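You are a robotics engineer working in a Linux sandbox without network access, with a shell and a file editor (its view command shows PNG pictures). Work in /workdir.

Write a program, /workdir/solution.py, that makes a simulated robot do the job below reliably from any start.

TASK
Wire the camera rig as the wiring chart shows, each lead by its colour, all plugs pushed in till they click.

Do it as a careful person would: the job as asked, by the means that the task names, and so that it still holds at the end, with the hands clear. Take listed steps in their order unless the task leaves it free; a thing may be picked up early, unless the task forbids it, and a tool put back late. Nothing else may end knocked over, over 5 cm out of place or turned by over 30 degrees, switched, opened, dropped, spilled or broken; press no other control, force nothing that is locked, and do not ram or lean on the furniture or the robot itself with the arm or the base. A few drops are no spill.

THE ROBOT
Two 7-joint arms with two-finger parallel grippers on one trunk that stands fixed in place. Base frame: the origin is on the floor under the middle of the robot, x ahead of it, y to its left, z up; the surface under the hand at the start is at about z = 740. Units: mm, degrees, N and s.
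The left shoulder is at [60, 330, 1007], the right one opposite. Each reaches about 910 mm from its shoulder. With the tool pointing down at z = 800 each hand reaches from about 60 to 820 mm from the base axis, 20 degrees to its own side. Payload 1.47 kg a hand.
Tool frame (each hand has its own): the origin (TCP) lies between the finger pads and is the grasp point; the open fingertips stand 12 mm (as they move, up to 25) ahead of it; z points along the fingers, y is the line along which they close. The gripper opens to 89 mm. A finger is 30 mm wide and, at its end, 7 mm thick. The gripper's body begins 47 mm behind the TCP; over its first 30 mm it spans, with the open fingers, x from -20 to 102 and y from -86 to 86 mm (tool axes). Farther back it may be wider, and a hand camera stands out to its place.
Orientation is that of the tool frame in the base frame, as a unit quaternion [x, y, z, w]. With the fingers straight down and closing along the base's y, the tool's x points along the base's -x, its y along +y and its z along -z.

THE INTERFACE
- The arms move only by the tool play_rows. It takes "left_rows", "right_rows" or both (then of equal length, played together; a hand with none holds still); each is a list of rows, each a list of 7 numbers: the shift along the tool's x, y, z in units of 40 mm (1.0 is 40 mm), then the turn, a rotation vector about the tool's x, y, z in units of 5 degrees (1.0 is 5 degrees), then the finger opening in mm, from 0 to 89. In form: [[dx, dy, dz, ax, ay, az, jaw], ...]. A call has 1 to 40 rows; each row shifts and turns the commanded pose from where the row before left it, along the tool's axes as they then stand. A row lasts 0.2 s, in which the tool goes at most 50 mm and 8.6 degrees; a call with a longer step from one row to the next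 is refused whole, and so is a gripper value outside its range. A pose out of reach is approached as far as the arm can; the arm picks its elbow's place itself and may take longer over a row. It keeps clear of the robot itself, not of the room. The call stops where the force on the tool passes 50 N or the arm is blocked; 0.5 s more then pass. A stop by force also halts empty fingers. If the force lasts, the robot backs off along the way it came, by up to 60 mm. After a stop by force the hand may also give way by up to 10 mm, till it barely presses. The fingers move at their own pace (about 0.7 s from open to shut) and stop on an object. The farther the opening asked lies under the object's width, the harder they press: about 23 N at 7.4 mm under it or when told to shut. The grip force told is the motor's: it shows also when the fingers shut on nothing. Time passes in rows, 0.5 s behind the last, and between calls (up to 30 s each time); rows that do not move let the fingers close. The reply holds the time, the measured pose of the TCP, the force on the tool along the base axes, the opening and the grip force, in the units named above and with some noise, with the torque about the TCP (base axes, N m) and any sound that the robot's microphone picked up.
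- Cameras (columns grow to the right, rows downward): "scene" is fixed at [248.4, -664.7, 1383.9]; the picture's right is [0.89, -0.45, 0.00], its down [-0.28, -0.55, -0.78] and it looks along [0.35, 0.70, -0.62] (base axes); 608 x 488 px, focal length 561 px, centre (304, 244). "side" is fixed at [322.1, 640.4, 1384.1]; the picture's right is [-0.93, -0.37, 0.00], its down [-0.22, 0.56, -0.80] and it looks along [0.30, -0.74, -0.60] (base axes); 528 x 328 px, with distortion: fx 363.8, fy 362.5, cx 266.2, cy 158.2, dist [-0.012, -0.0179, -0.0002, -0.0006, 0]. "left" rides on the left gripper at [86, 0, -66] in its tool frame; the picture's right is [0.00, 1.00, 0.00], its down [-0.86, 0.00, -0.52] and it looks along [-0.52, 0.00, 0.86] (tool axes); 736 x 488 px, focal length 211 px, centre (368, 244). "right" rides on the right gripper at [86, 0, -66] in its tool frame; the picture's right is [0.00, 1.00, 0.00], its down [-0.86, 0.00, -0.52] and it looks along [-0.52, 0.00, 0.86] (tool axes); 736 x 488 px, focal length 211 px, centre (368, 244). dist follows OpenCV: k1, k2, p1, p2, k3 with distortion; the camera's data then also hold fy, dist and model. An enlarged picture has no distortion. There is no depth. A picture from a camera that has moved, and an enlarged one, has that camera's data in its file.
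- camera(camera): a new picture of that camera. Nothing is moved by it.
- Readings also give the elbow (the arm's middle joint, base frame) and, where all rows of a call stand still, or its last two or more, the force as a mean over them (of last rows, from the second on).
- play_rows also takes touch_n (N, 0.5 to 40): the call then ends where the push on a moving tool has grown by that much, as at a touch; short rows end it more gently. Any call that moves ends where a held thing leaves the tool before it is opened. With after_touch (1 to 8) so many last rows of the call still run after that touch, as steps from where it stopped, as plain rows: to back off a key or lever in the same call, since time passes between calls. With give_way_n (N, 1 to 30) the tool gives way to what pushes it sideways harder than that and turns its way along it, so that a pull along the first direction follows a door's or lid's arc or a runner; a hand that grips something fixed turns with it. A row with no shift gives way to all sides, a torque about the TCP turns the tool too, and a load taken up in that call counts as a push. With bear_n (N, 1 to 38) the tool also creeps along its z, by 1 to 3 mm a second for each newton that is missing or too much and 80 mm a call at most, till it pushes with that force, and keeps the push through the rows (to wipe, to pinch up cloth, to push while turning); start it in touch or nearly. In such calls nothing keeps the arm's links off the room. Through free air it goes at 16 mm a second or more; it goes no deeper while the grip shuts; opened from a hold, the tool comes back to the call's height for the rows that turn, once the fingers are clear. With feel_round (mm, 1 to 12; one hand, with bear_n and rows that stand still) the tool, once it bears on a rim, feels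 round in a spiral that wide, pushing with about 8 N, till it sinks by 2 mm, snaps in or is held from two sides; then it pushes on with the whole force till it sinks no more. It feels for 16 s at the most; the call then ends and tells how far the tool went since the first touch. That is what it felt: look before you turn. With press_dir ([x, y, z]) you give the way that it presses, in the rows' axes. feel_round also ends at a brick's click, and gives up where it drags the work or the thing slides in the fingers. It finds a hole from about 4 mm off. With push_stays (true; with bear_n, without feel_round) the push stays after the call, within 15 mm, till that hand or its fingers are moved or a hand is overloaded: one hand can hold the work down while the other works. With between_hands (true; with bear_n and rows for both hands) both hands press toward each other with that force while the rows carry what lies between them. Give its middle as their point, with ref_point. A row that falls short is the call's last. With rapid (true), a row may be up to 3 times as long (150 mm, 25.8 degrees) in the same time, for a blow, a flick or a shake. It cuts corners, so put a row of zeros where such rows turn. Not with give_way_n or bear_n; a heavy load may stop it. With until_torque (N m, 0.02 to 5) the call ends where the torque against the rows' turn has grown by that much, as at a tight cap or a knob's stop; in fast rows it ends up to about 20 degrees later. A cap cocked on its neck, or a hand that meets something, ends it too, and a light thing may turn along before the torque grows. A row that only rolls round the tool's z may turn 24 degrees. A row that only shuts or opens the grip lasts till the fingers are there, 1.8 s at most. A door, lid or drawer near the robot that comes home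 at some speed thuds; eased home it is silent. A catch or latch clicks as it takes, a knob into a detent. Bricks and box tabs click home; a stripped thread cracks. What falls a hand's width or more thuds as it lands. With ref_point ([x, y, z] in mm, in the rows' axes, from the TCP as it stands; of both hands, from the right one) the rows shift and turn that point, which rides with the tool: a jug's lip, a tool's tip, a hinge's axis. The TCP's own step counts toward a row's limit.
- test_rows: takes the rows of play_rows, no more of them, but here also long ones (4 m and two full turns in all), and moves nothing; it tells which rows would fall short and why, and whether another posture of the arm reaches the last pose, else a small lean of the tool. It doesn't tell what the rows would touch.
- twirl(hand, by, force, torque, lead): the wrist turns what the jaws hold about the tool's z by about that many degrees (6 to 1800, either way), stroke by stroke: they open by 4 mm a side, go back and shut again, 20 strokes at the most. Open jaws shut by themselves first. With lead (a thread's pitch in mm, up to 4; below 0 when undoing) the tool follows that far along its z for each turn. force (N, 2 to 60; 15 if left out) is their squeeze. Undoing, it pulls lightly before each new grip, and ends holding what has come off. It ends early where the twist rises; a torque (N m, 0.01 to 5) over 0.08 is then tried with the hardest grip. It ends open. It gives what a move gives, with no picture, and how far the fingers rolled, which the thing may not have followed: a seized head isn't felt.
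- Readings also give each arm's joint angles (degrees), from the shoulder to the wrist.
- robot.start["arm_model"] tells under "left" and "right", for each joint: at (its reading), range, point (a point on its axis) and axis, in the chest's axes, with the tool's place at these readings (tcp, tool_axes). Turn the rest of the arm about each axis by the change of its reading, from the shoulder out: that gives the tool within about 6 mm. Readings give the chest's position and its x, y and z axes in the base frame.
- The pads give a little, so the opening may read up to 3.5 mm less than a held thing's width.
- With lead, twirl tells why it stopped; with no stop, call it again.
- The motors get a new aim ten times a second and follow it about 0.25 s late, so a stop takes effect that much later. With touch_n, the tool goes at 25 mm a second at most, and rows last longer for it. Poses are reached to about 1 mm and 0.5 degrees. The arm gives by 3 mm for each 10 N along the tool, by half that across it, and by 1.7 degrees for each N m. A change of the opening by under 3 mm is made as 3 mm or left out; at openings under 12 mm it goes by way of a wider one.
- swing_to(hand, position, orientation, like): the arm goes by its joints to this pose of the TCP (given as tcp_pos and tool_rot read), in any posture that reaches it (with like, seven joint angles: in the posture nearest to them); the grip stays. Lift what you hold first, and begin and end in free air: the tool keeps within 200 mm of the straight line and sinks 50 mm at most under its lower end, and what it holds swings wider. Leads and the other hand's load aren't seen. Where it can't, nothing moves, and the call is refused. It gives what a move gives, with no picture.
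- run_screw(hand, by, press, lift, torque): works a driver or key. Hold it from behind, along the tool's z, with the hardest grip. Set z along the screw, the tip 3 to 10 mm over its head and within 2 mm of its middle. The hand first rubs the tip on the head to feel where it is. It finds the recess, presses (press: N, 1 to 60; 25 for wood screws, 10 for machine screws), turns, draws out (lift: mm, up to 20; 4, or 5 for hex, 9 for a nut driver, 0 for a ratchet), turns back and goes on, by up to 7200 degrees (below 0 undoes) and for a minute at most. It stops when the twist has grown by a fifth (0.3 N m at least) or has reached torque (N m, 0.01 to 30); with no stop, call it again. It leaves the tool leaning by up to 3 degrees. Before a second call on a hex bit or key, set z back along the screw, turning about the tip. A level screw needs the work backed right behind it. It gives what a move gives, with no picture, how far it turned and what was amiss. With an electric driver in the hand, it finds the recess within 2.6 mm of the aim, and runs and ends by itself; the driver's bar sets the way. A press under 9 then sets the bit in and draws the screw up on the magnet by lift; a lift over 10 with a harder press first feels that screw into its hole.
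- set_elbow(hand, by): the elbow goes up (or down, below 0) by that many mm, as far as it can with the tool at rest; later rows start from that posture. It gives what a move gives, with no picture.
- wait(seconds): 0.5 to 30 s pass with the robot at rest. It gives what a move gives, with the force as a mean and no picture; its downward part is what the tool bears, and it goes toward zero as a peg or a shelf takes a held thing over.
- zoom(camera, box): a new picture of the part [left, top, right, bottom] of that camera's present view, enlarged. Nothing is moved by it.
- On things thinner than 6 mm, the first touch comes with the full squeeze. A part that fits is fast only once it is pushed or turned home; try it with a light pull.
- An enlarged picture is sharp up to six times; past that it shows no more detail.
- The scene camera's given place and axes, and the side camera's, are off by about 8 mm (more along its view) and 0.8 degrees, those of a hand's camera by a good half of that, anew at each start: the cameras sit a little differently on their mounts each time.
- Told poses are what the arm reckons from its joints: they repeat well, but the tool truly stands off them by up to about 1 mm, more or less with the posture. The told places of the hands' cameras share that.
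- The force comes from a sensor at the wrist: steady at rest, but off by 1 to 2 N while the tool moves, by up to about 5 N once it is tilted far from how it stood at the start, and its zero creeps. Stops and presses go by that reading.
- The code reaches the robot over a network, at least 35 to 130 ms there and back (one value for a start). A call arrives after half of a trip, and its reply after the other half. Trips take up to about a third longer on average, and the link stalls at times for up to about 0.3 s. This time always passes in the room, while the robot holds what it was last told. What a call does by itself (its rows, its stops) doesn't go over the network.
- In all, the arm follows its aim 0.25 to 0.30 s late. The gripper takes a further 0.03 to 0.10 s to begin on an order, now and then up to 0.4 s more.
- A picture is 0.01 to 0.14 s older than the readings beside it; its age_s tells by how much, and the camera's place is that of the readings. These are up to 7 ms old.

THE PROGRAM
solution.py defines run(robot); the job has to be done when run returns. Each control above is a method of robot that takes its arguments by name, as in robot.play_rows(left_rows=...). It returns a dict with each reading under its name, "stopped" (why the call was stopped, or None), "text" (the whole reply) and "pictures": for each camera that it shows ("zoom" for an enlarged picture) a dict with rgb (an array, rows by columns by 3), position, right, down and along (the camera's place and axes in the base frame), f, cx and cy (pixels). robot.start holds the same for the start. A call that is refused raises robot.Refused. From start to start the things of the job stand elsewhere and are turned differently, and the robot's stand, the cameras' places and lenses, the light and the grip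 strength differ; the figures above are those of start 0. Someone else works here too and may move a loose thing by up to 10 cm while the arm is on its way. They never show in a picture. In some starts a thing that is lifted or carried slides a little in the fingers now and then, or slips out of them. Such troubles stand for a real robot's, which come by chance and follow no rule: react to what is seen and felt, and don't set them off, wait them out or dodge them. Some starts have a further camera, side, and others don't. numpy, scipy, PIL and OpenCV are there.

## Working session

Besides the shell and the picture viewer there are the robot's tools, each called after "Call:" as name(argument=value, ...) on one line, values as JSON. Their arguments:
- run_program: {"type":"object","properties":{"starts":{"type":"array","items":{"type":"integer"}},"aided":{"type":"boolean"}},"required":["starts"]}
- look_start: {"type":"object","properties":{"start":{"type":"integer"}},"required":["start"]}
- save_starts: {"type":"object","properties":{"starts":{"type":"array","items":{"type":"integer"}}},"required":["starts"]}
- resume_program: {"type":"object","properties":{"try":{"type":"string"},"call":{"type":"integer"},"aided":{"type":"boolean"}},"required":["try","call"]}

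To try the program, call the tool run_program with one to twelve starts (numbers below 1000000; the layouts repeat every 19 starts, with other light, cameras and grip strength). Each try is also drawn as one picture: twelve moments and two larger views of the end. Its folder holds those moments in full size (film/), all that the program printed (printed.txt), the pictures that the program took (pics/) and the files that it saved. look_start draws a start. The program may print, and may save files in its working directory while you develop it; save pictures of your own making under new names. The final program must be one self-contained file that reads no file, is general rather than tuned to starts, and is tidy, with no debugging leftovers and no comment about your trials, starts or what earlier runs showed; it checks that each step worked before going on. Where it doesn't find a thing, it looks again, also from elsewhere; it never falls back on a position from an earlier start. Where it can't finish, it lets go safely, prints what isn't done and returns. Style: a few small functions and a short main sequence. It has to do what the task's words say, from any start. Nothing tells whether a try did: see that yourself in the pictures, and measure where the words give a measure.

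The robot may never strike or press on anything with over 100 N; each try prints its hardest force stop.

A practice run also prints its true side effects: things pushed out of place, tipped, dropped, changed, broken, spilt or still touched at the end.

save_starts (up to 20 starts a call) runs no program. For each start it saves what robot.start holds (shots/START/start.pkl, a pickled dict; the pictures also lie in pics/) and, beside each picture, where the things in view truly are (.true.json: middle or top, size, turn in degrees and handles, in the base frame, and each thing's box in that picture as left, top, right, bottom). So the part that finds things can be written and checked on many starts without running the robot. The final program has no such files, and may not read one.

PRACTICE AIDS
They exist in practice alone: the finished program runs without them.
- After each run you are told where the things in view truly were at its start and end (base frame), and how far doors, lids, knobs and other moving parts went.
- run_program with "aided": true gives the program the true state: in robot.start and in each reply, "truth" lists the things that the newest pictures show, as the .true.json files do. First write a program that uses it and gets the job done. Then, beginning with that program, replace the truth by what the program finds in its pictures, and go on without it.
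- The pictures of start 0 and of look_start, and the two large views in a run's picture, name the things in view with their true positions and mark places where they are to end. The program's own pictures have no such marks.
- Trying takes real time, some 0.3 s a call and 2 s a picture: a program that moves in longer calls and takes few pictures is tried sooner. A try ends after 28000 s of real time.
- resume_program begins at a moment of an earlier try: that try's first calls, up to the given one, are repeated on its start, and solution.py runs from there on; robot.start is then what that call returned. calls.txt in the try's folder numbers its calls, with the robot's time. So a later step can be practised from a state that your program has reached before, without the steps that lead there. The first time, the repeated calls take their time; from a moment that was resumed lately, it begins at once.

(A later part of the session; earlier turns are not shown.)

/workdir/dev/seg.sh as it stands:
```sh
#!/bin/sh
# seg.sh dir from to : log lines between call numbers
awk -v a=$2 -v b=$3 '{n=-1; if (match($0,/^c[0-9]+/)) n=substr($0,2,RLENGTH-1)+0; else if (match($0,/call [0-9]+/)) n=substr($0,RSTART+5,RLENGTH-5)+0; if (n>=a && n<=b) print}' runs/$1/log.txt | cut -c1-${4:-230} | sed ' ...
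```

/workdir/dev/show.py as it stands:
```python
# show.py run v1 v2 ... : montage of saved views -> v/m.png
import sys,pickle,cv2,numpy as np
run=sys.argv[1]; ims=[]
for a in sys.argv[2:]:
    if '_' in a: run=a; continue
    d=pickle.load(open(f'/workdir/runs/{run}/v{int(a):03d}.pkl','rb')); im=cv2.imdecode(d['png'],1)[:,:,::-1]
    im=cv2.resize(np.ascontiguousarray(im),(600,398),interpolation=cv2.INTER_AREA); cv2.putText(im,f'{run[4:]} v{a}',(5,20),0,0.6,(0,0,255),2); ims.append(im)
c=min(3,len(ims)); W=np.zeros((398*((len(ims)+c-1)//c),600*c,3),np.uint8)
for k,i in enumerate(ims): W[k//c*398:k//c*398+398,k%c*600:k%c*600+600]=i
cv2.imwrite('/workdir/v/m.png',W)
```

View /workdir/v/m.png

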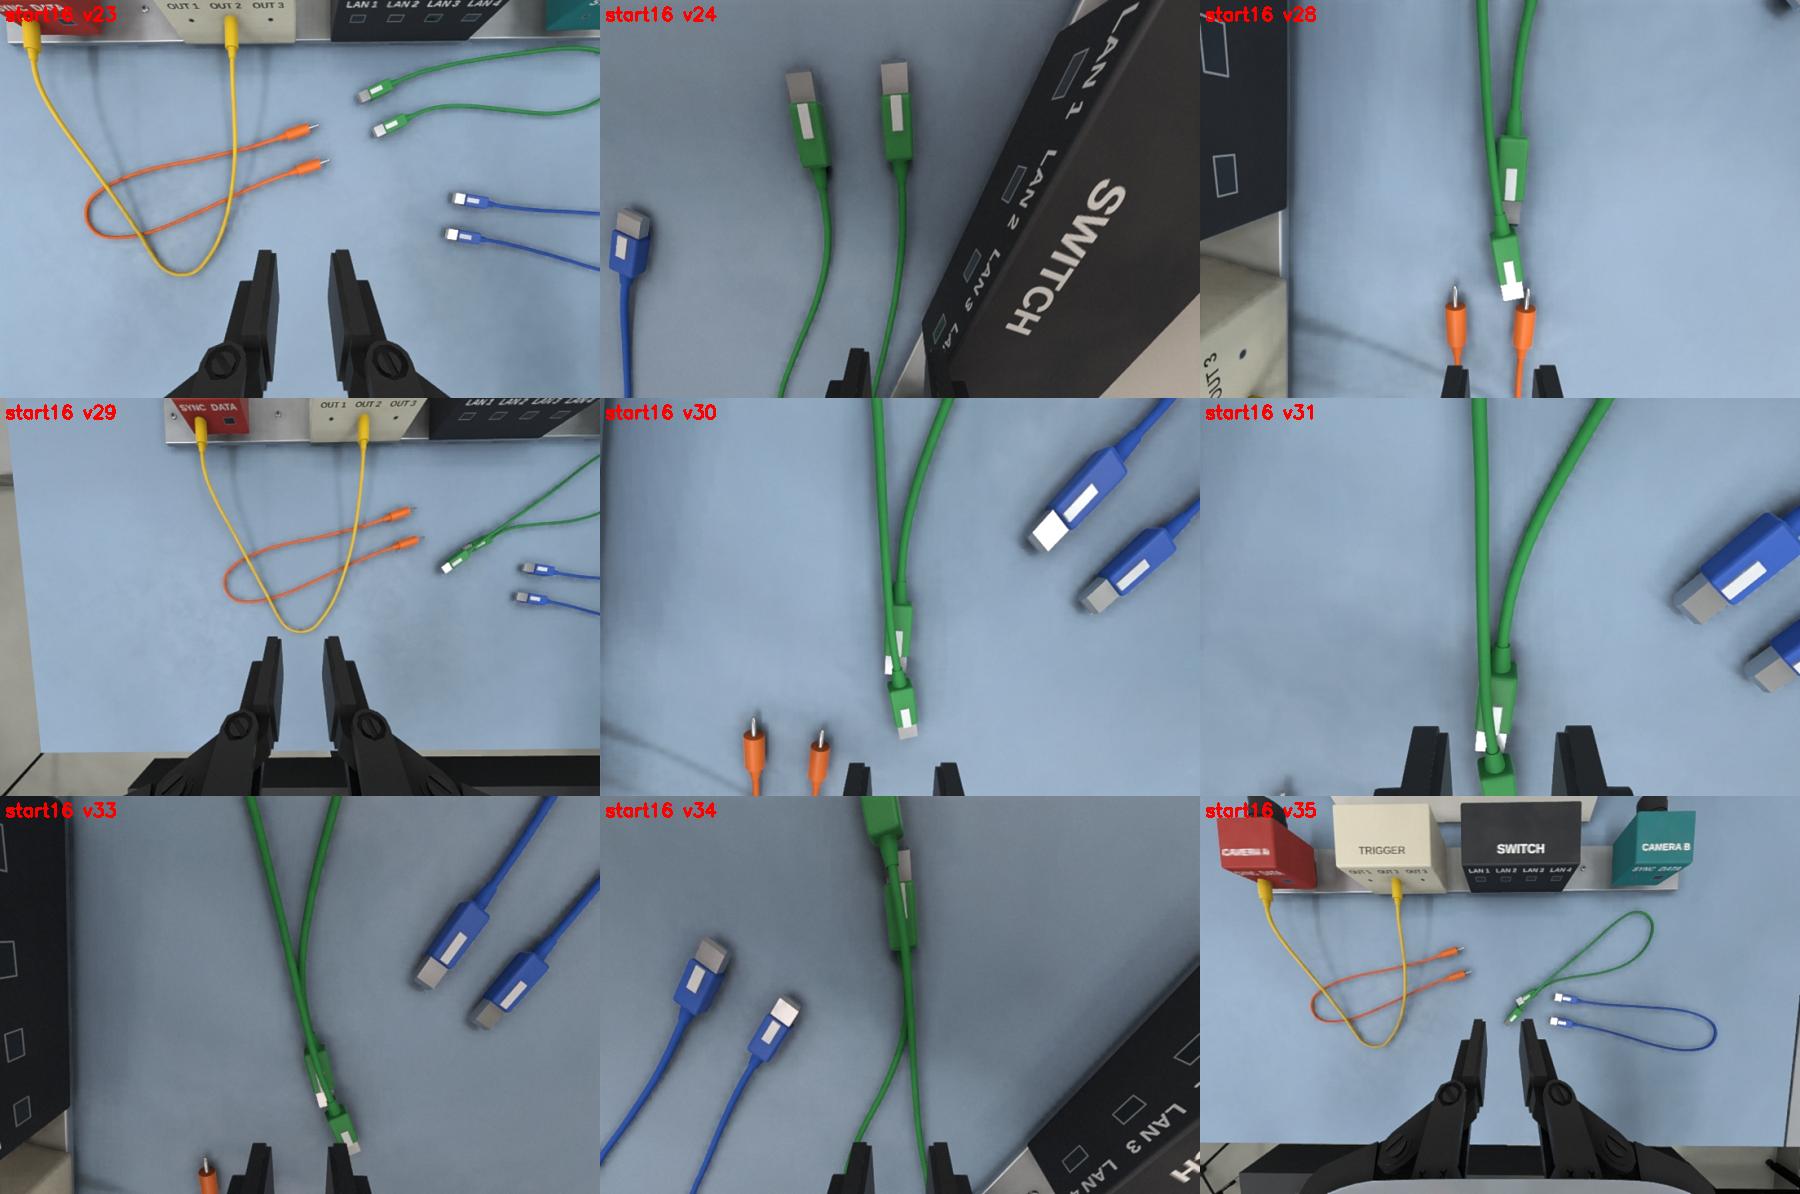

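```bash
cd /workdir; dev/seg.sh 012_start13 355 380 200 | grep -v overview; grep -B1 " check " runs/012_start13/log.txt | sed 's/  */ /g' | grep -B1 " [2-9] False"; echo; dev/seg.sh 012_start25 150 200 180| grep -v "overview\|touch"; grep -B1 " check " runs/012_start25/log.txt | sed 's/  */ /g' | grep -B1 " [2-9] False"; echo; dev/seg.sh 012_start24 260 284 200 | grep -v overview
```

```text
 [v052] right call 357 
c357 == orange (CAMERA B, SYNC) [472. 48.5 746.3 -90. 0. 0. ] right
 [v053] right call 361 orange plug [472.0, 60.0, 747.0] hd -94.0 tilt 90 local [ 88.6 -1.3 -112.1]
c361 inspect [470.1 48.2 746.4 -93.6 2. -0. ] 0.76 (0.76, 0.58, 0.48)
c361 crowding 67.01 149.61 2.90 True
c361 pull free ((0, 258), (1, 396), (2, 395), (3, 122), (4, 75), (5, 66), (6, 79), (7, 171), (8, 343), (9, 443), (10, 354)) 5 [473.5 104.1 765. -92.7 0. 0. ] 0.00 [-71.3 26.8 0. 0. 0. 
c367 touch 0.60 [-0.5 -0.6 0.1]
c369 grip 0.50 [-0.3 -0.4 -0.5] 3.50
 call 371 t=643.3 right [447.7, 113.3, 816.1] F=[2.5, -0.5, -1.0] heard=None stop= the force on the tool changed by as much as was asked; the commanded pose now lies on the row's lin
c371 carry failed True 3.50 3.50 [ 2.5 -0.5 -1. ]
c374 ease [ 3.4 -0.7 -0.6] [448. 113.8 786.3 -93. -0.2 0.2]
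 [v054] right call 380 
c380 == orange (CAMERA B, SYNC) [ 442.6 54.7 746.3 -100. 0. 0. ] right
 [v063] right call 439 green plug [685.0, -36.0, 790.0] hd -7.0 tilt 91 local [ 77.6 1.7 -95. ]
c439 check (SWITCH, LAN 1) 3 False

c157 grip 5.79 [ 1.3 -0.1 2.5] 14.80
c157 held [ 18. 0. -29.2 0. 7.9 0. ]
 call 158 t=250.5 left [593.9, -78.2, 774.3] F=[-0.5, -0.4, 6.5] heard=None stop=the force on the tool changed by as much as was asked; the commanded pose now lies on the row's 
c158 carry failed True 14.50 14.80 [-0.5 -0.4 6.5]
c158 aside [574.6 -28.4 772.7 45.7 0. 0. ]
 call 159 t=251.3 left [593.3, -77.7, 773.8] F=[0.0, -0.2, 1.1] heard=None stop=the force on the tool changed by as much as was asked; the commanded pose now lies on the row's l
c159 carry failed True 14.80 14.50 [ 0. -0.2 1.1]
 call 160 t=252.5 left [594.4, -77.7, 774.3] F=[-0.2, -0.4, 1.9] heard=None stop=the force on the tool changed by as much as was asked; the commanded pose now lies on the row's 
 [v029] left call 167 yellow plug [688.0, 293.0, 790.0] hd 0.0 tilt 91 local [ 80.2 37.6 -93.1]
c167 check (CAMERA A, DATA) None False
 [v030] left call 170 orange plug [511.0, 15.0, 747.0] hd -89.0 tilt 90 local [ -72.6 -5.6 -213.9]
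c170 == green (CAMERA A, DATA) [611.7 -59. 746.3 40. 0. 0. ] left
 [v031] left call 174 blue plug [550.0, -83.0, 746.0] hd 67.0 tilt 90 local [ 36.1 21.5 -111.3]
c174 inspect [610.9 -54.2 746.8 45.8 1.3 -1.3] 0.70 (0.70, 0.67, 0.50)
c174 crowding 0.00 55.14 0.00 True
 [v032] left call 178 green plug [603.0, -62.0, 746.0] hd 46.0 tilt 90 local [ 7.1 0.2 -109.8]
c178 pick [611. -54.2 746.8 45.8 0.9 -1.6] 0.70 [-8. -0.] 4.80
c186 grip 6.52 [0.2 0.7 4.1] 14.80
c186 held [ 18.1 0. -29.9 -0. 8.1 0. ]
 call 188 t=293.9 left [607.4, 13.8, 833.1] F=[1.9, -4.3, -1.8] heard=None stop=the force on the tool changed by as much as was asked; the commanded pose now lies on the row's l
c188 carry failed True 15.10 14.80 [ 1.9 -4.3 -1.8]
c188 aside [566.3 -28.7 773.4 46.1 0. 0. ]
 call 190 t=297.4 left [585.0, -14.1, 838.1] F=[4.4, -2.5, -1.8] heard=None stop=the force on the tool changed by as much as was asked; the commanded pose now lies on the row's 
c190 carry failed True 14.80 15.10 [ 4.4 -2.5 -1.8]
 call 191 t=302.5 left [585.3, -15.3, 780.8] F=[2.8, -1.6, 1.4] heard=None stop= the force on the tool changed by as much as was asked; the commanded pose now lies on the row's 
c194 ease [ 3.5 -1.2 -2.2] [581.6 -15.6 839.3 42.3 -2.9 -0.9]
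 [v033] left call 199 yellow plug [688.0, 293.0, 790.0] hd 0.0 tilt 91 local [ 83.2 36.6 -93.5]
c199 check (CAMERA A, DATA) None False
 [v062] right call 398 green plug [683.0, -35.0, 789.0] hd -7.0 tilt 91 local [ 74.2 2.9 -96.2]
c398 check (SWITCH, LAN 1) 4 False

 [v040] left call 261 
c261 == orange (TRIGGER, OUT 3) [657.5 -92.1 746.3 -60. 0. 0. ] right
 [v041] right call 266 orange plug [650.0, -80.0, 746.0] hd -56.0 tilt 90 local [ 85.8 0.1 -110.6]
c266 inspect [656.2 -90.4 746.9 -55.6 -0.6 -0. ] 0.70 (0.70, 0.66, 0.55)
c266 crowding 31.66 119.18 2.32 True
c266 pull free ((2, 212), (3, 56), (4, 57), (5, 56), (6, 64), (7, 72), (8, 80), (9, 72), (10, 80), (11, 88), (12, 96), (13, 104), (14, 112)) 5 [623.2 -41.1 766.8 -58. -8. 0. ] 0.00 [-83.7 -34.2 
c271 touch -0.14 [0.7 0.2 0. ]
c273 grip -0.15 [ 0.9 0.5 -0.6] 3.90
 call 281 t=479.2 right [329.3, -450.0, 999.7] F=[0.7, 0.3, -0.8] heard=pop, pop stop=
 [v042] left call 284 
c284 == orange (TRIGGER, OUT 3) [ 626. -114.6 746.3 -60. 0. 0. ] left
```

```bash
cd /workdir; python dev/show.py 012_start13 52 53 54 012_start25 26 27 30 012_start24 40 41 42; dev/seg.sh 012_start25 138 157 200| grep -v "overview"
```

```text
 [v026] left call 140 orange plug [511.0, 15.0, 747.0] hd -89.0 tilt 90 local [ -73.6 -7.4 -211.5]
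c140 == green (CAMERA A, DATA) [608.7 -65. 746.3 40. 0. 0. ] left
 [v027] left call 144 blue plug [549.0, -85.0, 746.0] hd 67.0 tilt 90 local [ 40.3 23.5 -112.1]
c144 inspect [609.5 -60.9 746.4 45.7 0.9 -3.1] 0.71 (0.71, 0.71, 0.42)
c144 crowding 0.00 142.54 28.47 True
 [v028] left call 148 green plug [602.0, -68.0, 746.0] hd 46.0 tilt 90 local [ 8. 0.4 -110. ]
c148 pick [609.6 -60.8 746.2 45.8 -0.1 -2.9] 0.72 [-8.1 0.1] 4.80
c154 touch 3.35 [0. 0.2 1.2]
c155 touch 3.17 [0.3 0.6 1.7]
c157 grip 5.79 [ 1.3 -0.1 2.5] 14.80
c157 held [ 18. 0. -29.2 0. 7.9 0. ]
```

View /workdir/v/m.png

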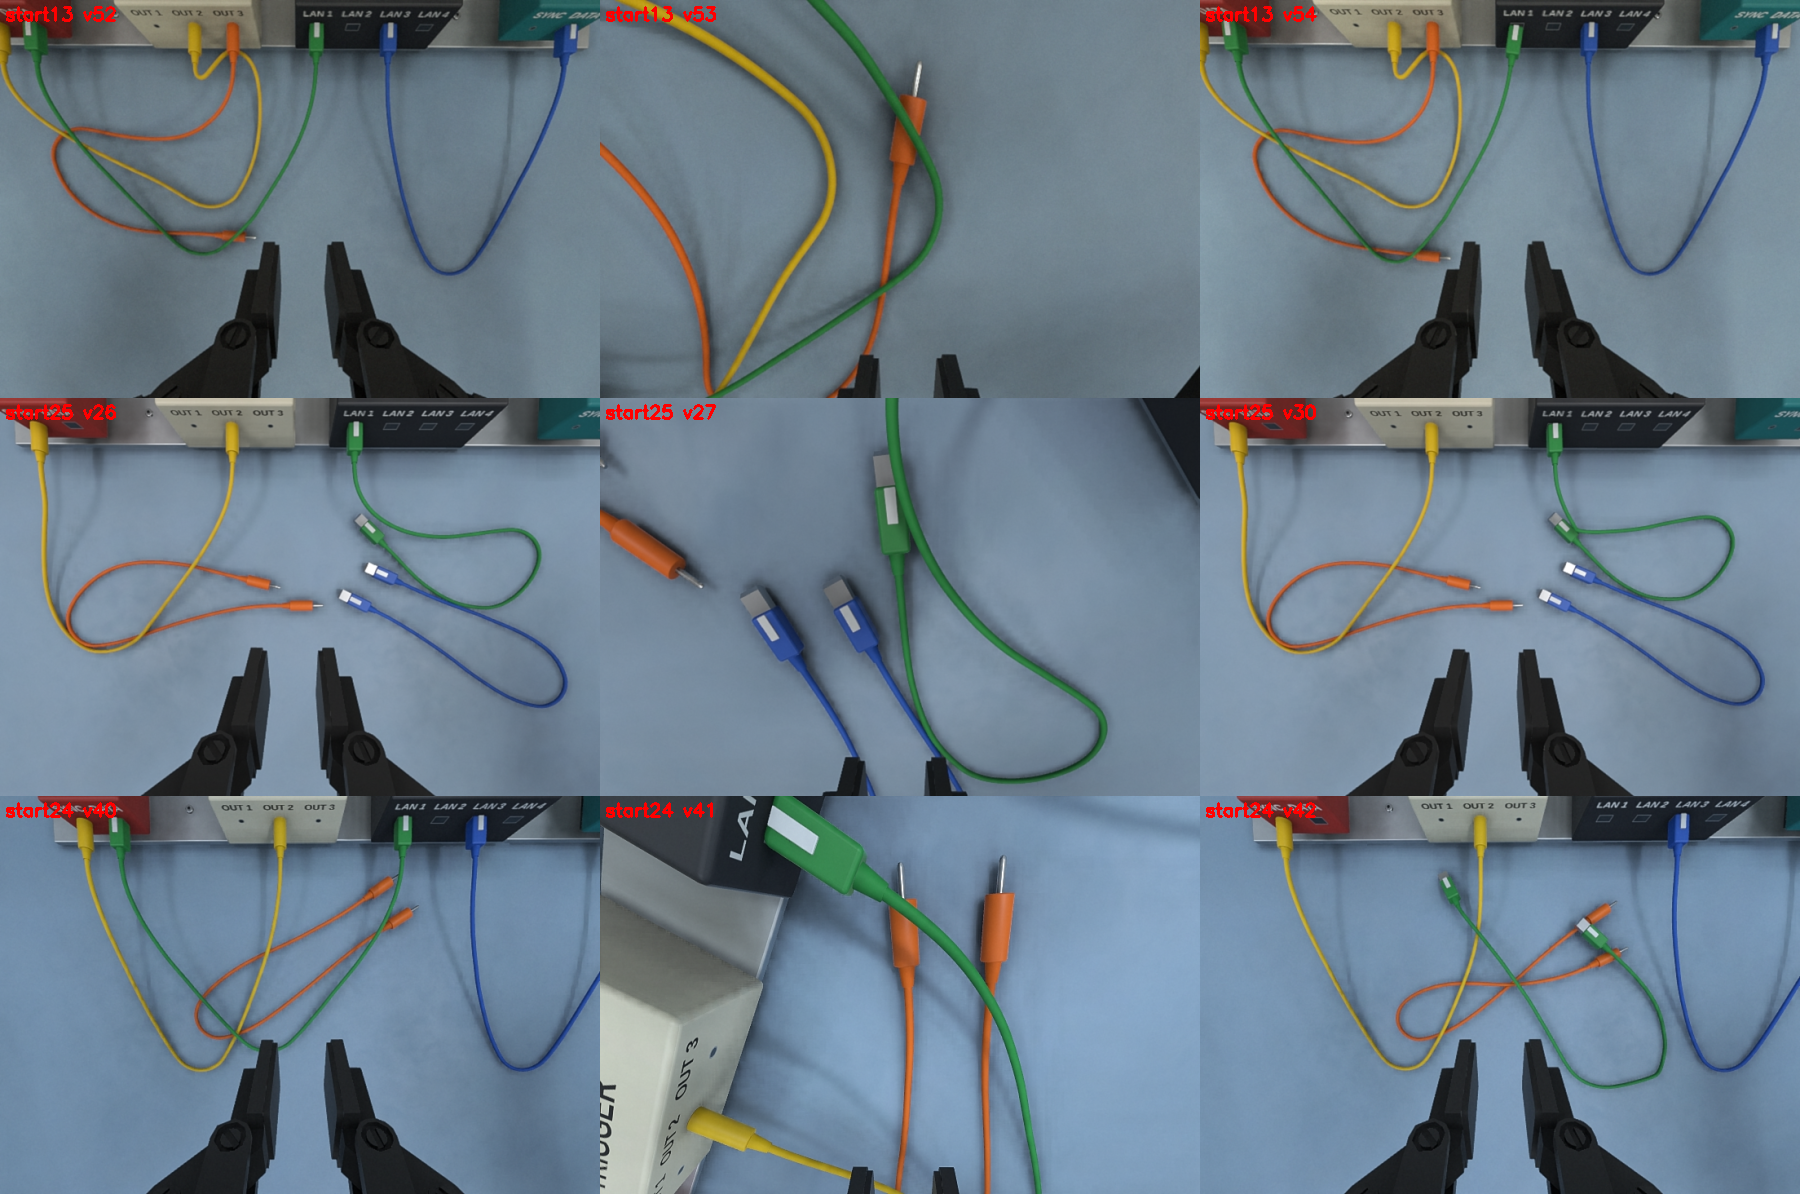

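```bash
cd /workdir; ls; wc -l src/*.py dev/hooks.py; cat src/a_base.py
```

```text
build.sh
dev
pics
runs
shots
solution.py
src
src_009
src_010
start0
v
  245 src/a_base.py
   98 src/b_rig.py
  167 src/c_plugs.py
  173 src/d_handle.py
  245 src/e_job.py
   46 dev/hooks.py
  974 total
"""Wire the camera rig: find the ports and plugs with the hand cameras, push each plug home.

A pose is [x, y, z, heading, pitch, roll] in mm and degrees. Its own axes are x ahead, y left
and z up: ahead is a plug's nose, a port's way in, and the side of a hand that bears the camera.
"""
import itertools

import cv2
import numpy as np
from scipy.optimize import least_squares
from scipy.spatial.transform import Rotation

# The wiring chart. Each lead's left port comes first.
WIRING = {
    "yellow": [("CAMERA A", "SYNC"), ("TRIGGER", "OUT 2")],
    "green": [("CAMERA A", "DATA"), ("SWITCH", "LAN 1")],
    "blue": [("SWITCH", "LAN 3"), ("CAMERA B", "DATA")],
    "orange": [("TRIGGER", "OUT 3"), ("CAMERA B", "SYNC")],
}
SQUARE = {"green", "blue", "DATA", "LAN 1", "LAN 2", "LAN 3", "LAN 4"}

# Each device: its place along the rail and its ports' places on it.
DEVICES = {
    "CAMERA A": (280, {"SYNC": 18, "DATA": -18}),
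    "TRIGGER": (95, {"OUT 1": 40, "OUT 2": 0, "OUT 3": -40}),
    "SWITCH": (-90, {"LAN 1": 57, "LAN 2": 19, "LAN 3": -19, "LAN 4": -57}),
    "CAMERA B": (-280, {"SYNC": 18, "DATA": -18}),
}
TABLE = 740.0
PORT_HEIGHT = TABLE + 50
DEVICE_TOP = TABLE + 79
TRAVEL_HEIGHT = TABLE + 125
REACH = 712

# Hue (degrees) and least saturation, in log colour ratios against the table top.
HUES = {"yellow": (-75, 0.6), "orange": (-40, 0.55), "green": (-137, 0.4), "blue": (122, 0.22),
        "red": (-5, 0.7), "teal": (-175, 0.5)}

CAMERA_AT = np.array([86.5, 0.0, 66.3])
CAMERA_AXES = np.array([[0, -1, 0], [-0.856, 0, 0.517], [-0.517, 0, -0.856]]).T
FLIP = np.diag([1.0, -1.0, -1.0])


# ---------------------------------------------------------------- geometry and pictures

def axes(pose):
    return Rotation.from_euler("ZYX", pose[3:], degrees=True).as_matrix()


def to_base(pose, points):
    return np.asarray(points, float) @ axes(pose).T + pose[:3]


def to_local(pose, points):
    return (np.asarray(points, float) - pose[:3]) @ axes(pose)


def shifted(pose, x=0.0, y=0.0, z=0.0):
    """The pose, moved along its own axes."""
    return np.r_[to_base(pose, [x, y, z]), pose[3:]]


def pose_of(place, turn):
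    return np.r_[place, Rotation.from_matrix(turn).as_euler("ZYX", degrees=True)]


def chain(pose, local):
    """A pose given in another pose's axes, in the base frame."""
    return pose_of(to_base(pose, local[:3]), axes(pose) @ axes(local))


def inverse(pose):
    return pose_of(to_local(pose, np.zeros(3)), axes(pose).T)


def wrap(angle):
    return (angle + 180) % 360 - 180


def grid(xs, ys, zs):
    return np.stack(np.meshgrid(xs, ys, zs, indexing="ij"), -1).squeeze()


class View:
    """A hand camera's picture. `mount` is how far the camera sits off its told place."""

    def __init__(self, picture, mount, white):
        self.picture, self.white, self.maps = picture, white, {}
        self.rgb = picture["rgb"].astype(np.float32)
        self.log = cv2.GaussianBlur(np.log(self.rgb + 12), (0, 0), 1.0)
        self.f = picture["f"]
        self.centre = np.array([picture["cx"], picture["cy"]]) - 0.5
        self.set_mount(mount)

    def set_mount(self, mount):
        told = np.array([self.picture[k] for k in ("right", "down", "along")]).T
        self.at = self.picture["position"] + told @ mount[:3]
        self.axes = told @ Rotation.from_rotvec(mount[3:], degrees=True).as_matrix()

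    def project(self, points):
        seen = (points - self.at) @ self.axes
        return seen[..., :2] / np.maximum(seen[..., 2:], 1e-3) * self.f + self.centre

    def on_level(self, pixel, z):
        ray = self.axes @ np.r_[(pixel - self.centre) / self.f, 1]
        return self.at + ray * (z - self.at[2]) / ray[2]

    def sample(self, image, points):
        """The image's values at a 2-D array of points in the room."""
        return cv2.remap(image, self.project(points).astype(np.float32), None, cv2.INTER_LINEAR)

    def colour(self, name):
        """How surely each pixel has that colour, from 0 to 1. "any" is any but the table's."""
        if name not in self.maps:
            rgb = cv2.GaussianBlur(self.rgb, (0, 0), 0.6 if name in HUES else 1.5)
            red, green, blue = cv2.split(np.log((rgb + 4) / (self.white + 4)).astype(np.float32))
            hue, least = HUES.get(name, (None, 0.12))
            sure = np.clip(2.5 * np.hypot(red - green, blue - green) / least - 2, 0, 1)
            if hue is not None:
                off = np.abs(wrap(np.degrees(np.arctan2(blue - green, red - green)) - hue))
                sure *= np.clip((22 - off) / 8, 0, 1)
            self.maps[name] = sure
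        return self.maps[name]

    def others(self, name):
        """How surely each pixel shows a lead of another colour."""
        return sum(self.colour(other) for other in WIRING if other != name)

    def area(self, image, pose, xs, ys):
        """The area (mm²) that a colour's image covers in a patch of a pose's own x-y plane."""
        return self.sample(image, to_base(pose, grid(np.arange(*xs) + 0.5, np.arange(*ys) + 0.5, [0]))).sum()

    def blank(self, points):
        """Paint over a convex solid, so that it isn't found."""
        cv2.fillConvexPoly(self.rgb, cv2.convexHull(self.project(points).astype(np.int32)), self.white.tolist())
        self.maps = {}


# ---------------------------------------------------------------- hands

class Hand:
    def __init__(self, robot, name):
        self.robot, self.name = robot, name
        self.side = 1 if name == "left" else -1
        self.shoulder = np.array([60.0, 330.0 * self.side])
        self.mount = np.zeros(6)
        self.white = np.median(robot.start["pictures"][name]["rgb"][100:280, 220:520], (0, 1))
        self.jaw, self.popped = 89.0, False
        self.read(robot.start)
        self.aim = self.pose

    def read(self, reply):
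        """Take in a reply. The heading runs on past 180 degrees, as the wrist's last joint does."""
        get = lambda key: reply[f"{self.name}_{key}"]
        self.pose = pose_of(get("tcp_pos"), Rotation.from_quat(get("tool_rot")).as_matrix() @ FLIP)
        rough = self.bearing(self.pose) + self.side * get("joint angles")[6]
        self.skew = wrap(self.pose[3] - rough)
        self.pose[3] = rough + self.skew
        self.force, self.width = np.array(get("ft_force")), get("gripper_width")
        heard = str(reply.get("heard"))
        self.clicked, self.popped = "snap" in heard or "click" in heard, self.popped or "pop" in heard
        self.stopped = bool(reply["stopped"])

    def bearing(self, pose):
        x, y = pose[:2] - self.shoulder
        return np.degrees(np.arctan2(y, x))

    def reaches(self, pose, spare=0.0):
        return 250 < np.linalg.norm(pose[:2] - self.shoulder) < REACH - spare

    def unwound(self, pose, limit=170):
        """The same pose, its heading brought within the wrist's range."""
        middle = self.bearing(pose) + self.skew
        return np.r_[pose[:3], middle + np.clip(wrap(pose[3] - middle), -limit, limit), pose[4:]]

    def held_back(self):
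        """Whether something keeps the hand from the pose last commanded."""
        return np.abs(self.pose - self.aim).max() > 4

    def grip(self, jaw):
        if self.held_back():
            self.move(self.pose)
        self.jaw = jaw
        self.play([[0] * 6] * 3)

    def play(self, rows, **options):
        rows = [[float(v) for v in row] + [float(self.jaw)] for row in rows]
        self.read(self.robot.play_rows(**{self.name + "_rows": rows}, **options))
        if self.stopped:
            self.aim = self.pose

    def move(self, goal, step=40.0, **options):
        """Go straight to a pose, by `step` mm a row. False if stopped or short of it."""
        start = self.aim if self.held_back() else self.pose
        self.aim = np.array(goal, float)
        way = self.aim - start
        count = int(max(np.linalg.norm(way[:3]) / step, np.abs(way[3:]).sum() / 8)) + 1
        turns = [axes(start + way * i / count) @ FLIP for i in range(count + 1)]
        rows = [np.r_[a.T @ way[:3] / count / 40, Rotation.from_matrix(a.T @ b).as_rotvec(degrees=True) / 5]
                for a, b in zip(turns, turns[1:])]
        for first in range(0, count, 40):
            self.play(rows[first:first + 40], **options)
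            if self.stopped:
                return False
        return np.abs(self.pose - self.aim).max() < 6

    def settle(self, goal, within=0.6):
        """Work off what the joints' friction leaves of a move."""
        for _ in range(4):
            if np.abs(goal - self.pose).max() <= within:
                return
            self.move(self.pose + 0.75 * (goal - self.pose))

    def travel(self, goal, **options):
        """Go to a pose by way of the free air over the rig and the cables."""
        goal = np.asarray(goal, float)
        over = goal.copy()
        over[2] = max(goal[2], TRAVEL_HEIGHT)
        if self.pose[2] < TRAVEL_HEIGHT - 15:
            self.move(np.r_[self.pose[:2], TRAVEL_HEIGHT, self.pose[3:]], **options)
        arrived = self.move(over, **options)
        return arrived and (over[2] == goal[2] or self.move(goal, **options))

    def park(self):
        place = np.array([330, 450 * self.side, TABLE + 260, -45 * self.side, 0, 0])
        if np.linalg.norm(self.pose[:3] - place[:3]) > 30:
            self.travel(place)

    def camera_pose(self, at, heading, pitch=0.0):
        """The hand's pose that puts its camera at a point."""
        return shifted(np.r_[at, heading, pitch, 0], *-CAMERA_AT)

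    def look(self, at=None, zoom=1.0):
        self.play([[0] * 6])
        if at is None:
            picture = self.robot.camera(camera=self.name)["pictures"][self.name]
            return View(picture, self.mount, self.white)
        lens = self.robot.start["pictures"][self.name]
        size = np.array(lens["rgb"].shape[1::-1], float)
        seen = (to_local(self.pose, at) - CAMERA_AT) @ CAMERA_AXES - self.mount[:3]
        half = size / 2 / zoom
        middle = np.clip(seen[:2] / seen[2] * lens["f"] + size / 2, half, size - half)
        box = [float(v) for v in np.r_[middle - half, middle + half]]
        return View(self.robot.zoom(camera=self.name, box=box)["pictures"]["zoom"], self.mount, self.white)
```

```bash
cd /workdir; cat src/b_rig.py
```

```text
# ---------------------------------------------------------------- finding the ports

def sight_rig(view):
    """The rig's rough pose, from its red and its teal camera. None if they don't show."""
    blobs = []
    for name in ("red", "teal"):
        _, _, stats, middles = cv2.connectedComponentsWithStats((view.colour(name) > 0.5).astype(np.uint8))
        blobs.append([(area, view.on_level(middle, PORT_HEIGHT + 3))
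                      for area, middle in zip(stats[1:, 4], middles[1:]) if area > 100])
    span = DEVICES["CAMERA A"][0] - DEVICES["CAMERA B"][0]
    pairs = [(a * b, red, teal) for (a, red), (b, teal) in itertools.product(*blobs)
             if abs(np.linalg.norm(red - teal) - span) < 45 and (red - teal)[1] > 0.7 * span]
    if not pairs:
        return None
    _, red, teal = max(pairs, key=lambda pair: pair[0])
    x, y, _ = red - teal
    return shifted(np.r_[(red + teal)[:2] / 2, PORT_HEIGHT, np.degrees(np.arctan2(-x, y)), 0, 0], -28)


def port_pattern(square, face, white, pixel):
    """How a port looks from the front: a dark hole in a light rim."""
    z, y = np.abs(np.mgrid[-8:8.01:pixel, -10:10.01:pixel])
    outside = np.maximum(y - 6.5, z - 4.5) if square else np.hypot(y, z) - 2.2
    hole, rim = (np.clip((edge - outside) / 0.6 + 0.5, 0, 1)[..., None] for edge in (0, 0.75))
    return (face * (1 - rim) + 0.7 * white * (rim - hole) + 0.22 * white * hole).astype(np.float32)


def match_ports(view, ports, pose, reach, pixel=0.25):
    """Each port's score and pixel, sought within `reach` mm on a device's face at that pose."""
    ys, zs = np.arange(reach + 10, -reach - 10.01, -pixel), np.arange(reach + 8, -reach - 8.01, -pixel)
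    detail = lambda image: image - cv2.GaussianBlur(image, (0, 0), 1.5 / pixel)
    maps, slack, matches = [], np.ones((21, 21)), {}
    for label, along in ports.items():
        patch = view.sample(view.rgb, to_base(pose, grid([0], along + ys, zs).transpose(1, 0, 2)))
        pattern = port_pattern(label in SQUARE, np.median(patch[np.abs(zs) < 12], (0, 1)), view.white, pixel)
        maps.append(cv2.matchTemplate(detail(patch), detail(pattern), cv2.TM_CCOEFF_NORMED))
    together = sum(cv2.dilate(np.maximum(scores, 0) ** 2, slack) for scores in maps)
    near = cv2.dilate((together == together.max()).astype(np.uint8), slack)
    for (label, along), scores in zip(ports.items(), np.array(maps) * near):
        if scores.max() > 0.55:
            weight = np.maximum(scores - 0.85 * scores.max(), 0)
            row, column = (np.indices(scores.shape) * weight).sum((1, 2)) / weight.sum()
            place = to_base(pose, [0, along + reach - column * pixel, reach - row * pixel])
            matches[label] = scores.max(), view.project(place)
    return matches


def sight_ports(view, name, pose, reach):
    """The pixels at which a device's ports show, if it stands within about `reach` mm of that pose."""
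    sight = np.r_[pose[:3] - view.at, 0, 0, 0] / np.linalg.norm(pose[:3] - view.at)
    tries = [match_ports(view, DEVICES[name][1], pose + depth * sight, reach)
             for depth in np.linspace(-1.3, 1.3, 7) * reach]
    best = max(tries, key=lambda matches: sum(score for score, _ in matches.values()))
    return {label: pixel for label, (_, pixel) in best.items()}


def adjust(hand, rig, names, sightings):
    """Fit the devices' poses and the camera's place on its mount to all sightings of ports."""
    rough = np.array([shifted(rig, 0, DEVICES[name][0]) for name in names])

    def poses(x):
        return {name: pose + np.r_[offset, x[6], 0, 0] for name, pose, offset in zip(names, rough, x[7:].reshape(-1, 3))}

    def misses(x):
        devices, offsets = poses(x), x[7:].reshape(-1, 3)
        terms = [x[:3] / 5, x[3:6] / 0.5, x[6:7] / 2, offsets[:, :2].ravel() / 15, offsets[:, 2] / 1.5]
        for view, name, found in sightings:
            view.set_mount(x[:6])
            terms += [view.project(to_base(devices[name], [0, DEVICES[name][1][label], 0])) - pixel
                      for label, pixel in found.items()]
        return np.concatenate(terms)

    fit = least_squares(misses, np.zeros(7 + 3 * len(names)), loss="soft_l1", f_scale=1.5)
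    hand.mount = fit.x[:6]
    return poses(fit.x)


def survey(hand, rig, names):
    """The poses of these devices, from several sides. This also calibrates the hand's camera."""
    devices, sightings = adjust(hand, rig, names, []), []
    for name in names:
        good = 0
        for turn, pitch in [(12, 38), (15, 0), (55, 20), (35, 12), (0, 20), (35, 35), (62, 25), (25, 45)]:
            aim = np.r_[devices[name][:3], rig[3] - hand.side * (180 - turn), pitch, 0]
            hand.travel(shifted(aim, *(-CAMERA_AT - 180 * CAMERA_AXES[:, 2])))
            view = hand.look(aim[:3], zoom=3)
            found = sight_ports(view, name, devices[name], 20)
            if len(found) > 1:
                sightings.append((view, name, found))
                devices = adjust(hand, rig, names, sightings)
                good += 1
            if good == 3:
                break
    sightings = [(view, name, sight_ports(view, name, devices[name], 4)) for view, name, _ in sightings]
    seen = [name for _, name, found in sightings if found]
    return {name: pose for name, pose in adjust(hand, rig, names, sightings).items() if seen.count(name) > 1}
```

```bash
cd /workdir; cat src/c_plugs.py
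```

```text
# ---------------------------------------------------------------- finding the plugs
# A plug's own origin is the middle of its body's front face.

def block(xs, ys, zs):
    return grid(xs, ys, zs).reshape(-1, 3).astype(float)


def rod(*sections):
    """Points round a part whose sections are circles: (x, radius)."""
    turn = np.radians(np.arange(0, 360, 15))
    return np.array([[x, r * np.cos(a), r * np.sin(a)] for x, r in sections for a in turn])


def bar(*sections):
    """The corners of a part whose sections are rectangles: (x, half width, half height)."""
    return np.vstack([block([x], [-y, y], [-z, z]) for x, y, z in sections])


BOOT = rod((-38, 2.8), (-27, 4.4))
BODY = {False: rod((-27.9, 5.85), (-27.45, 6.3), (-0.45, 6.3), (0, 5.85)),
        True: bar((-28, 5.85, 4.85), (-26.6, 7.25, 4.85), (-26.6, 5.85, 6.25),
                  (-1.4, 7.25, 4.85), (-1.4, 5.85, 6.25), (0, 5.85, 4.85))}
NOSE = {False: rod((0, 1.8), (11.5, 1.8), (13, 1.2)), True: bar((0, 6, 3.5), (10, 6, 3.5), (13, 5.2, 2.5))}
LATCH = block([-15, -0.9], [-2.6, 2.6], [6.1, 7.2])
LYING_HEIGHT = TABLE + 6.3


def sight_plugs(view, colour, low, high, pixel):
    """Rough poses of what looks like a lying plug of that colour in a rectangle, with scores, best first."""
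    rim = int(36 / pixel)
    xs, ys = (np.arange(a - rim * pixel, b + rim * pixel, pixel) for a, b in zip(low, high))
    own, others = (view.sample(image, grid(xs, ys, [LYING_HEIGHT])) for image in (view.colour(colour), view.others(colour)))
    disc = cv2.getStructuringElement(cv2.MORPH_ELLIPSE, (int(12 / pixel) | 1,) * 2)
    plan = np.maximum(own, 0.6 * np.minimum(others, cv2.dilate(own, disc)))
    headings, around, scores = np.arange(-180, 180, 10), np.arange(-rim, rim + 1) * pixel, []
    weigh = lambda *parts: cv2.filter2D(plan, -1, sum(weight * part / part.sum() for weight, part in parts))
    for heading in headings:
        x, y, _ = np.moveaxis(to_local(np.array([0, 0, 0, heading, 0, 0]), grid(around, around, [0])), -1, 0)
        body, tail, off = np.abs(x) < 12, (x > -34) & (x < -17), np.abs(y)
        sides = [weigh((1.0, body & (np.abs(y - side) < 1.8))) for side in (-4.6, 4.6)]
        scores.append(np.minimum(*sides) + weigh((-0.6, body & (off > 10) & (off < 15)), (0.4, tail & (off < 2)),
                                                 (-0.3, tail & (off > 6) & (off < 9)),
                                                 (-0.6, (x > 16) & (x < 28) & (off < 3))))
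    scores = np.array(scores)[:, rim:-rim, rim:-rim]
    best, which, found = scores.max(0), scores.argmax(0), []
    while best.max() > 0.6 and len(found) < 4:
        i, j = np.unravel_index(best.argmax(), best.shape)
        middle = np.array([xs[rim + i], ys[rim + j], LYING_HEIGHT, headings[which[i, j]], 0, 0])
        found.append((best[i, j], shifted(middle, 14)))
        x, y, _ = np.moveaxis(to_local(middle, grid(xs[rim:-rim], ys[rim:-rim], [0])), -1, 0)
        best[(np.abs(x + 5) < 30) & (np.abs(y) < 11)] = 0
    return found


def tail_up(plug, pitch):
    """A lying plug's pose, tipped about its middle so that it rests on its front."""
    tipped = shifted(shifted(plug, -13) + [0, 0, 0, 0, pitch, 0], 13)
    tipped[2] = max(LYING_HEIGHT, TABLE + 1.5 + 13 * np.sin(np.radians(pitch)))
    return tipped


def plug_parts(view, pose, square):
    """The convex parts that a plug shows to a camera, the hindmost first."""
    eye = to_local(pose, view.at)
    parts = [BOOT, BODY[square], NOSE[square]][::1 if eye[0] > 0 else -1] + [LATCH] * int(square and eye[2] > 0)
    return [to_base(pose, part) for part in parts]


def outlines(view, parts, covers, spacing):
    """Points along the visible outlines of convex parts, and the outlines' normals in the picture."""
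    labels, places, normals = np.zeros(view.rgb.shape[:2], np.uint8), [], []
    for label, part in enumerate(parts + covers, 1):
        cv2.fillConvexPoly(labels, cv2.convexHull(view.project(part).round().astype(np.int32)), label)
    for label, part in enumerate(parts, 1):
        ring = cv2.convexHull(view.project(part).astype(np.float32), returnPoints=False).ravel()
        ring = part[np.r_[ring, ring[0]]]
        sides = np.diff(view.project(ring), axis=0)
        lengths = np.linalg.norm(sides, axis=1)
        ends = np.r_[0, np.cumsum(lengths)]
        at = np.linspace(0, ends[-1], int(ends[-1] / spacing) + 3)[1:-1]
        place = np.array([np.interp(at, ends, column) for column in ring.T]).T
        normal = (sides[:, ::-1] * [1, -1] / lengths[:, None])[np.searchsorted(ends, at) - 1]
        inside = (view.project(place) - 1.5 * normal).astype(np.float32)
        shows = cv2.remap(labels, inside[None], None, cv2.INTER_NEAREST)[0] == label
        places.append(place)
        normals.append(normal * shows[:, None])
    return np.vstack(places), np.vstack(normals)


def find_edges(view, pose, square, covers, reach):
    """For points on a plug's outlines: how far off the picture's edge is (mm), its strength, and how the pose moves them."""
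    scale = view.f / np.linalg.norm(view.at - pose[:3])
    places, normals = outlines(view, plug_parts(view, pose, square), covers, 0.7 * scale)
    pixels, across = view.project(places), np.linspace(-2 * reach, 2 * reach, 41)
    lines = (pixels[:, None] + normals[:, None] * across[:, None] * scale).astype(np.float32)
    profiles = cv2.remap(view.log, lines, None, cv2.INTER_LINEAR, borderMode=cv2.BORDER_REPLICATE)
    change = np.linalg.norm(np.gradient(profiles, across * scale, axis=1), axis=2)
    best = (change * np.exp(-0.5 * (across / reach) ** 2)).argmax(1)
    change *= np.abs(across - across[best, None]) < 2.5 / scale
    peak = np.maximum(change - 0.6 * change.max(1, keepdims=True), 1e-9)
    nudged = [view.project(to_base(pose + 0.01 * step, to_local(pose, places))) for step in np.eye(6)]
    slopes = ((nudged - pixels) * normals).sum(2).T / scale / 0.01
    return np.c_[peak @ across / peak.sum(1), np.minimum(change.max(1) / 0.04, 1), slopes][normals.any(1)]


def snap_to_edges(views, square, pose, leeway, covers):
    """The share of a plug's outlines that lie on edges in the views, and the pose near a given one at which they do."""
    start, hold = pose, 1 / np.r_[leeway, 25 if square else 0.01]
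    for reach in (2.5, 1.5, 1.5, 1, 0.7, 0.5, 0.4):
        edges = np.vstack([find_edges(view, pose, square, covers, reach) for view in views])
        offsets, strengths, slopes, step = edges[:, 0], edges[:, 1], edges[:, 2:], np.zeros(6)
        for _ in range(5):
            weights = strengths / np.hypot(1, (offsets - slopes @ step) * 3 / reach)
            step = np.linalg.lstsq(np.r_[slopes * weights[:, None], np.diag(hold)],
                                   np.r_[offsets * weights, (start - pose) * hold], rcond=None)[0]
        pose = pose + step
    return np.sum((np.abs(offsets) < 0.3) & (strengths > 0.5)) / max(len(edges), 1), pose


def fit_plug(views, colour, guess, leeway, covers=()):
    """The best fit of a plug of that colour near a guess: (share of its outlines found, pose).

    `leeway` tells how far each number may stray from the guess; `covers` are solids in front of the plug.
    """
    nudges = np.diag([3, 1.3, 0.2 * leeway[2], 5, 0.4 * leeway[4], 0])
    starts = [chain(chain(shifted(guess, -13), nudge), np.r_[13, np.zeros(5)]) for nudge in np.r_[nudges, -nudges[:5]]]
    fits = [snap_to_edges(views, colour in SQUARE, start, leeway, list(covers)) for start in starts]
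    share, pose = max(fits, key=lambda fit: fit[0])
    return share * all(view.area(view.colour(colour), pose, (-26, -2), (-5, 5)) > 60 for view in views), pose


def shows_latch(view, colour, plug):
    """Whether a square plug has its light latch where that pose has it."""
    return view.area(view.colour(colour), shifted(plug, z=7), (-13, -3), (-1, 1)) < 10


def gap_to_port(view, colour, port):
    """How far a plug's body stands off a port's face; None if no plug of that colour is in it."""
    gaps = np.arange(-2, 14)
    cover = [sum(view.area(view.colour(colour), port, (-28 - gap, -gap), ys) for ys in [(-7, -3), (3, 7)]) for gap in gaps]
    return gaps[np.argmax(cover)] if max(cover) > 90 else None


def lead_spots(view, colour, plug):
    """Poses along a lead, every 12 mm from the plug's nose backward, as far as the cable can be followed."""
    spots = [shifted(plug, x) for x in range(4, -45, -12)]
    spot = shifted(np.r_[plug[:2], TABLE + 3, plug[3], 0, 0], -44)
    turns = np.outer(np.arange(-16, 17, 2), [0, 0, 0, 1, 0, 0])
    for count in range(20 if plug[4] < 15 else 0):
        cover = np.array([view.area(view.colour(colour), spot + turn, (-18, 0), (-2, 2)) for turn in turns])
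        if cover.max() < 22:
            break
        spot = shifted(spot + np.average(turns, 0, np.maximum(cover - 0.9 * cover.max(), 0)), -6)
        spots += [spot] * (count % 2)
    return spots


def crowding(view, colour, spot, half_width):
    """Areas (mm²) at a spot of a lead: of other leads over it, and of cables and of plugs where the fingers would go."""
    points = to_base(spot, grid(np.arange(-25.5, 26), np.arange(-29.5, 30), [0]))
    others, anything = view.sample(view.others(colour), points), view.sample(view.colour("any"), points)
    bulk = cv2.morphologyEx(anything, cv2.MORPH_OPEN, cv2.getStructuringElement(cv2.MORPH_ELLIPSE, (9, 9)))
    off = np.abs(np.arange(-29.5, 30)) - half_width
    area = lambda image, low, high: image[10:-10, (off > low) & (off < high)].sum()
    return area(others, -half_width, -2), area(others, -2, 2) + area(anything, 2, 12), area(bulk, 4, 11)
```

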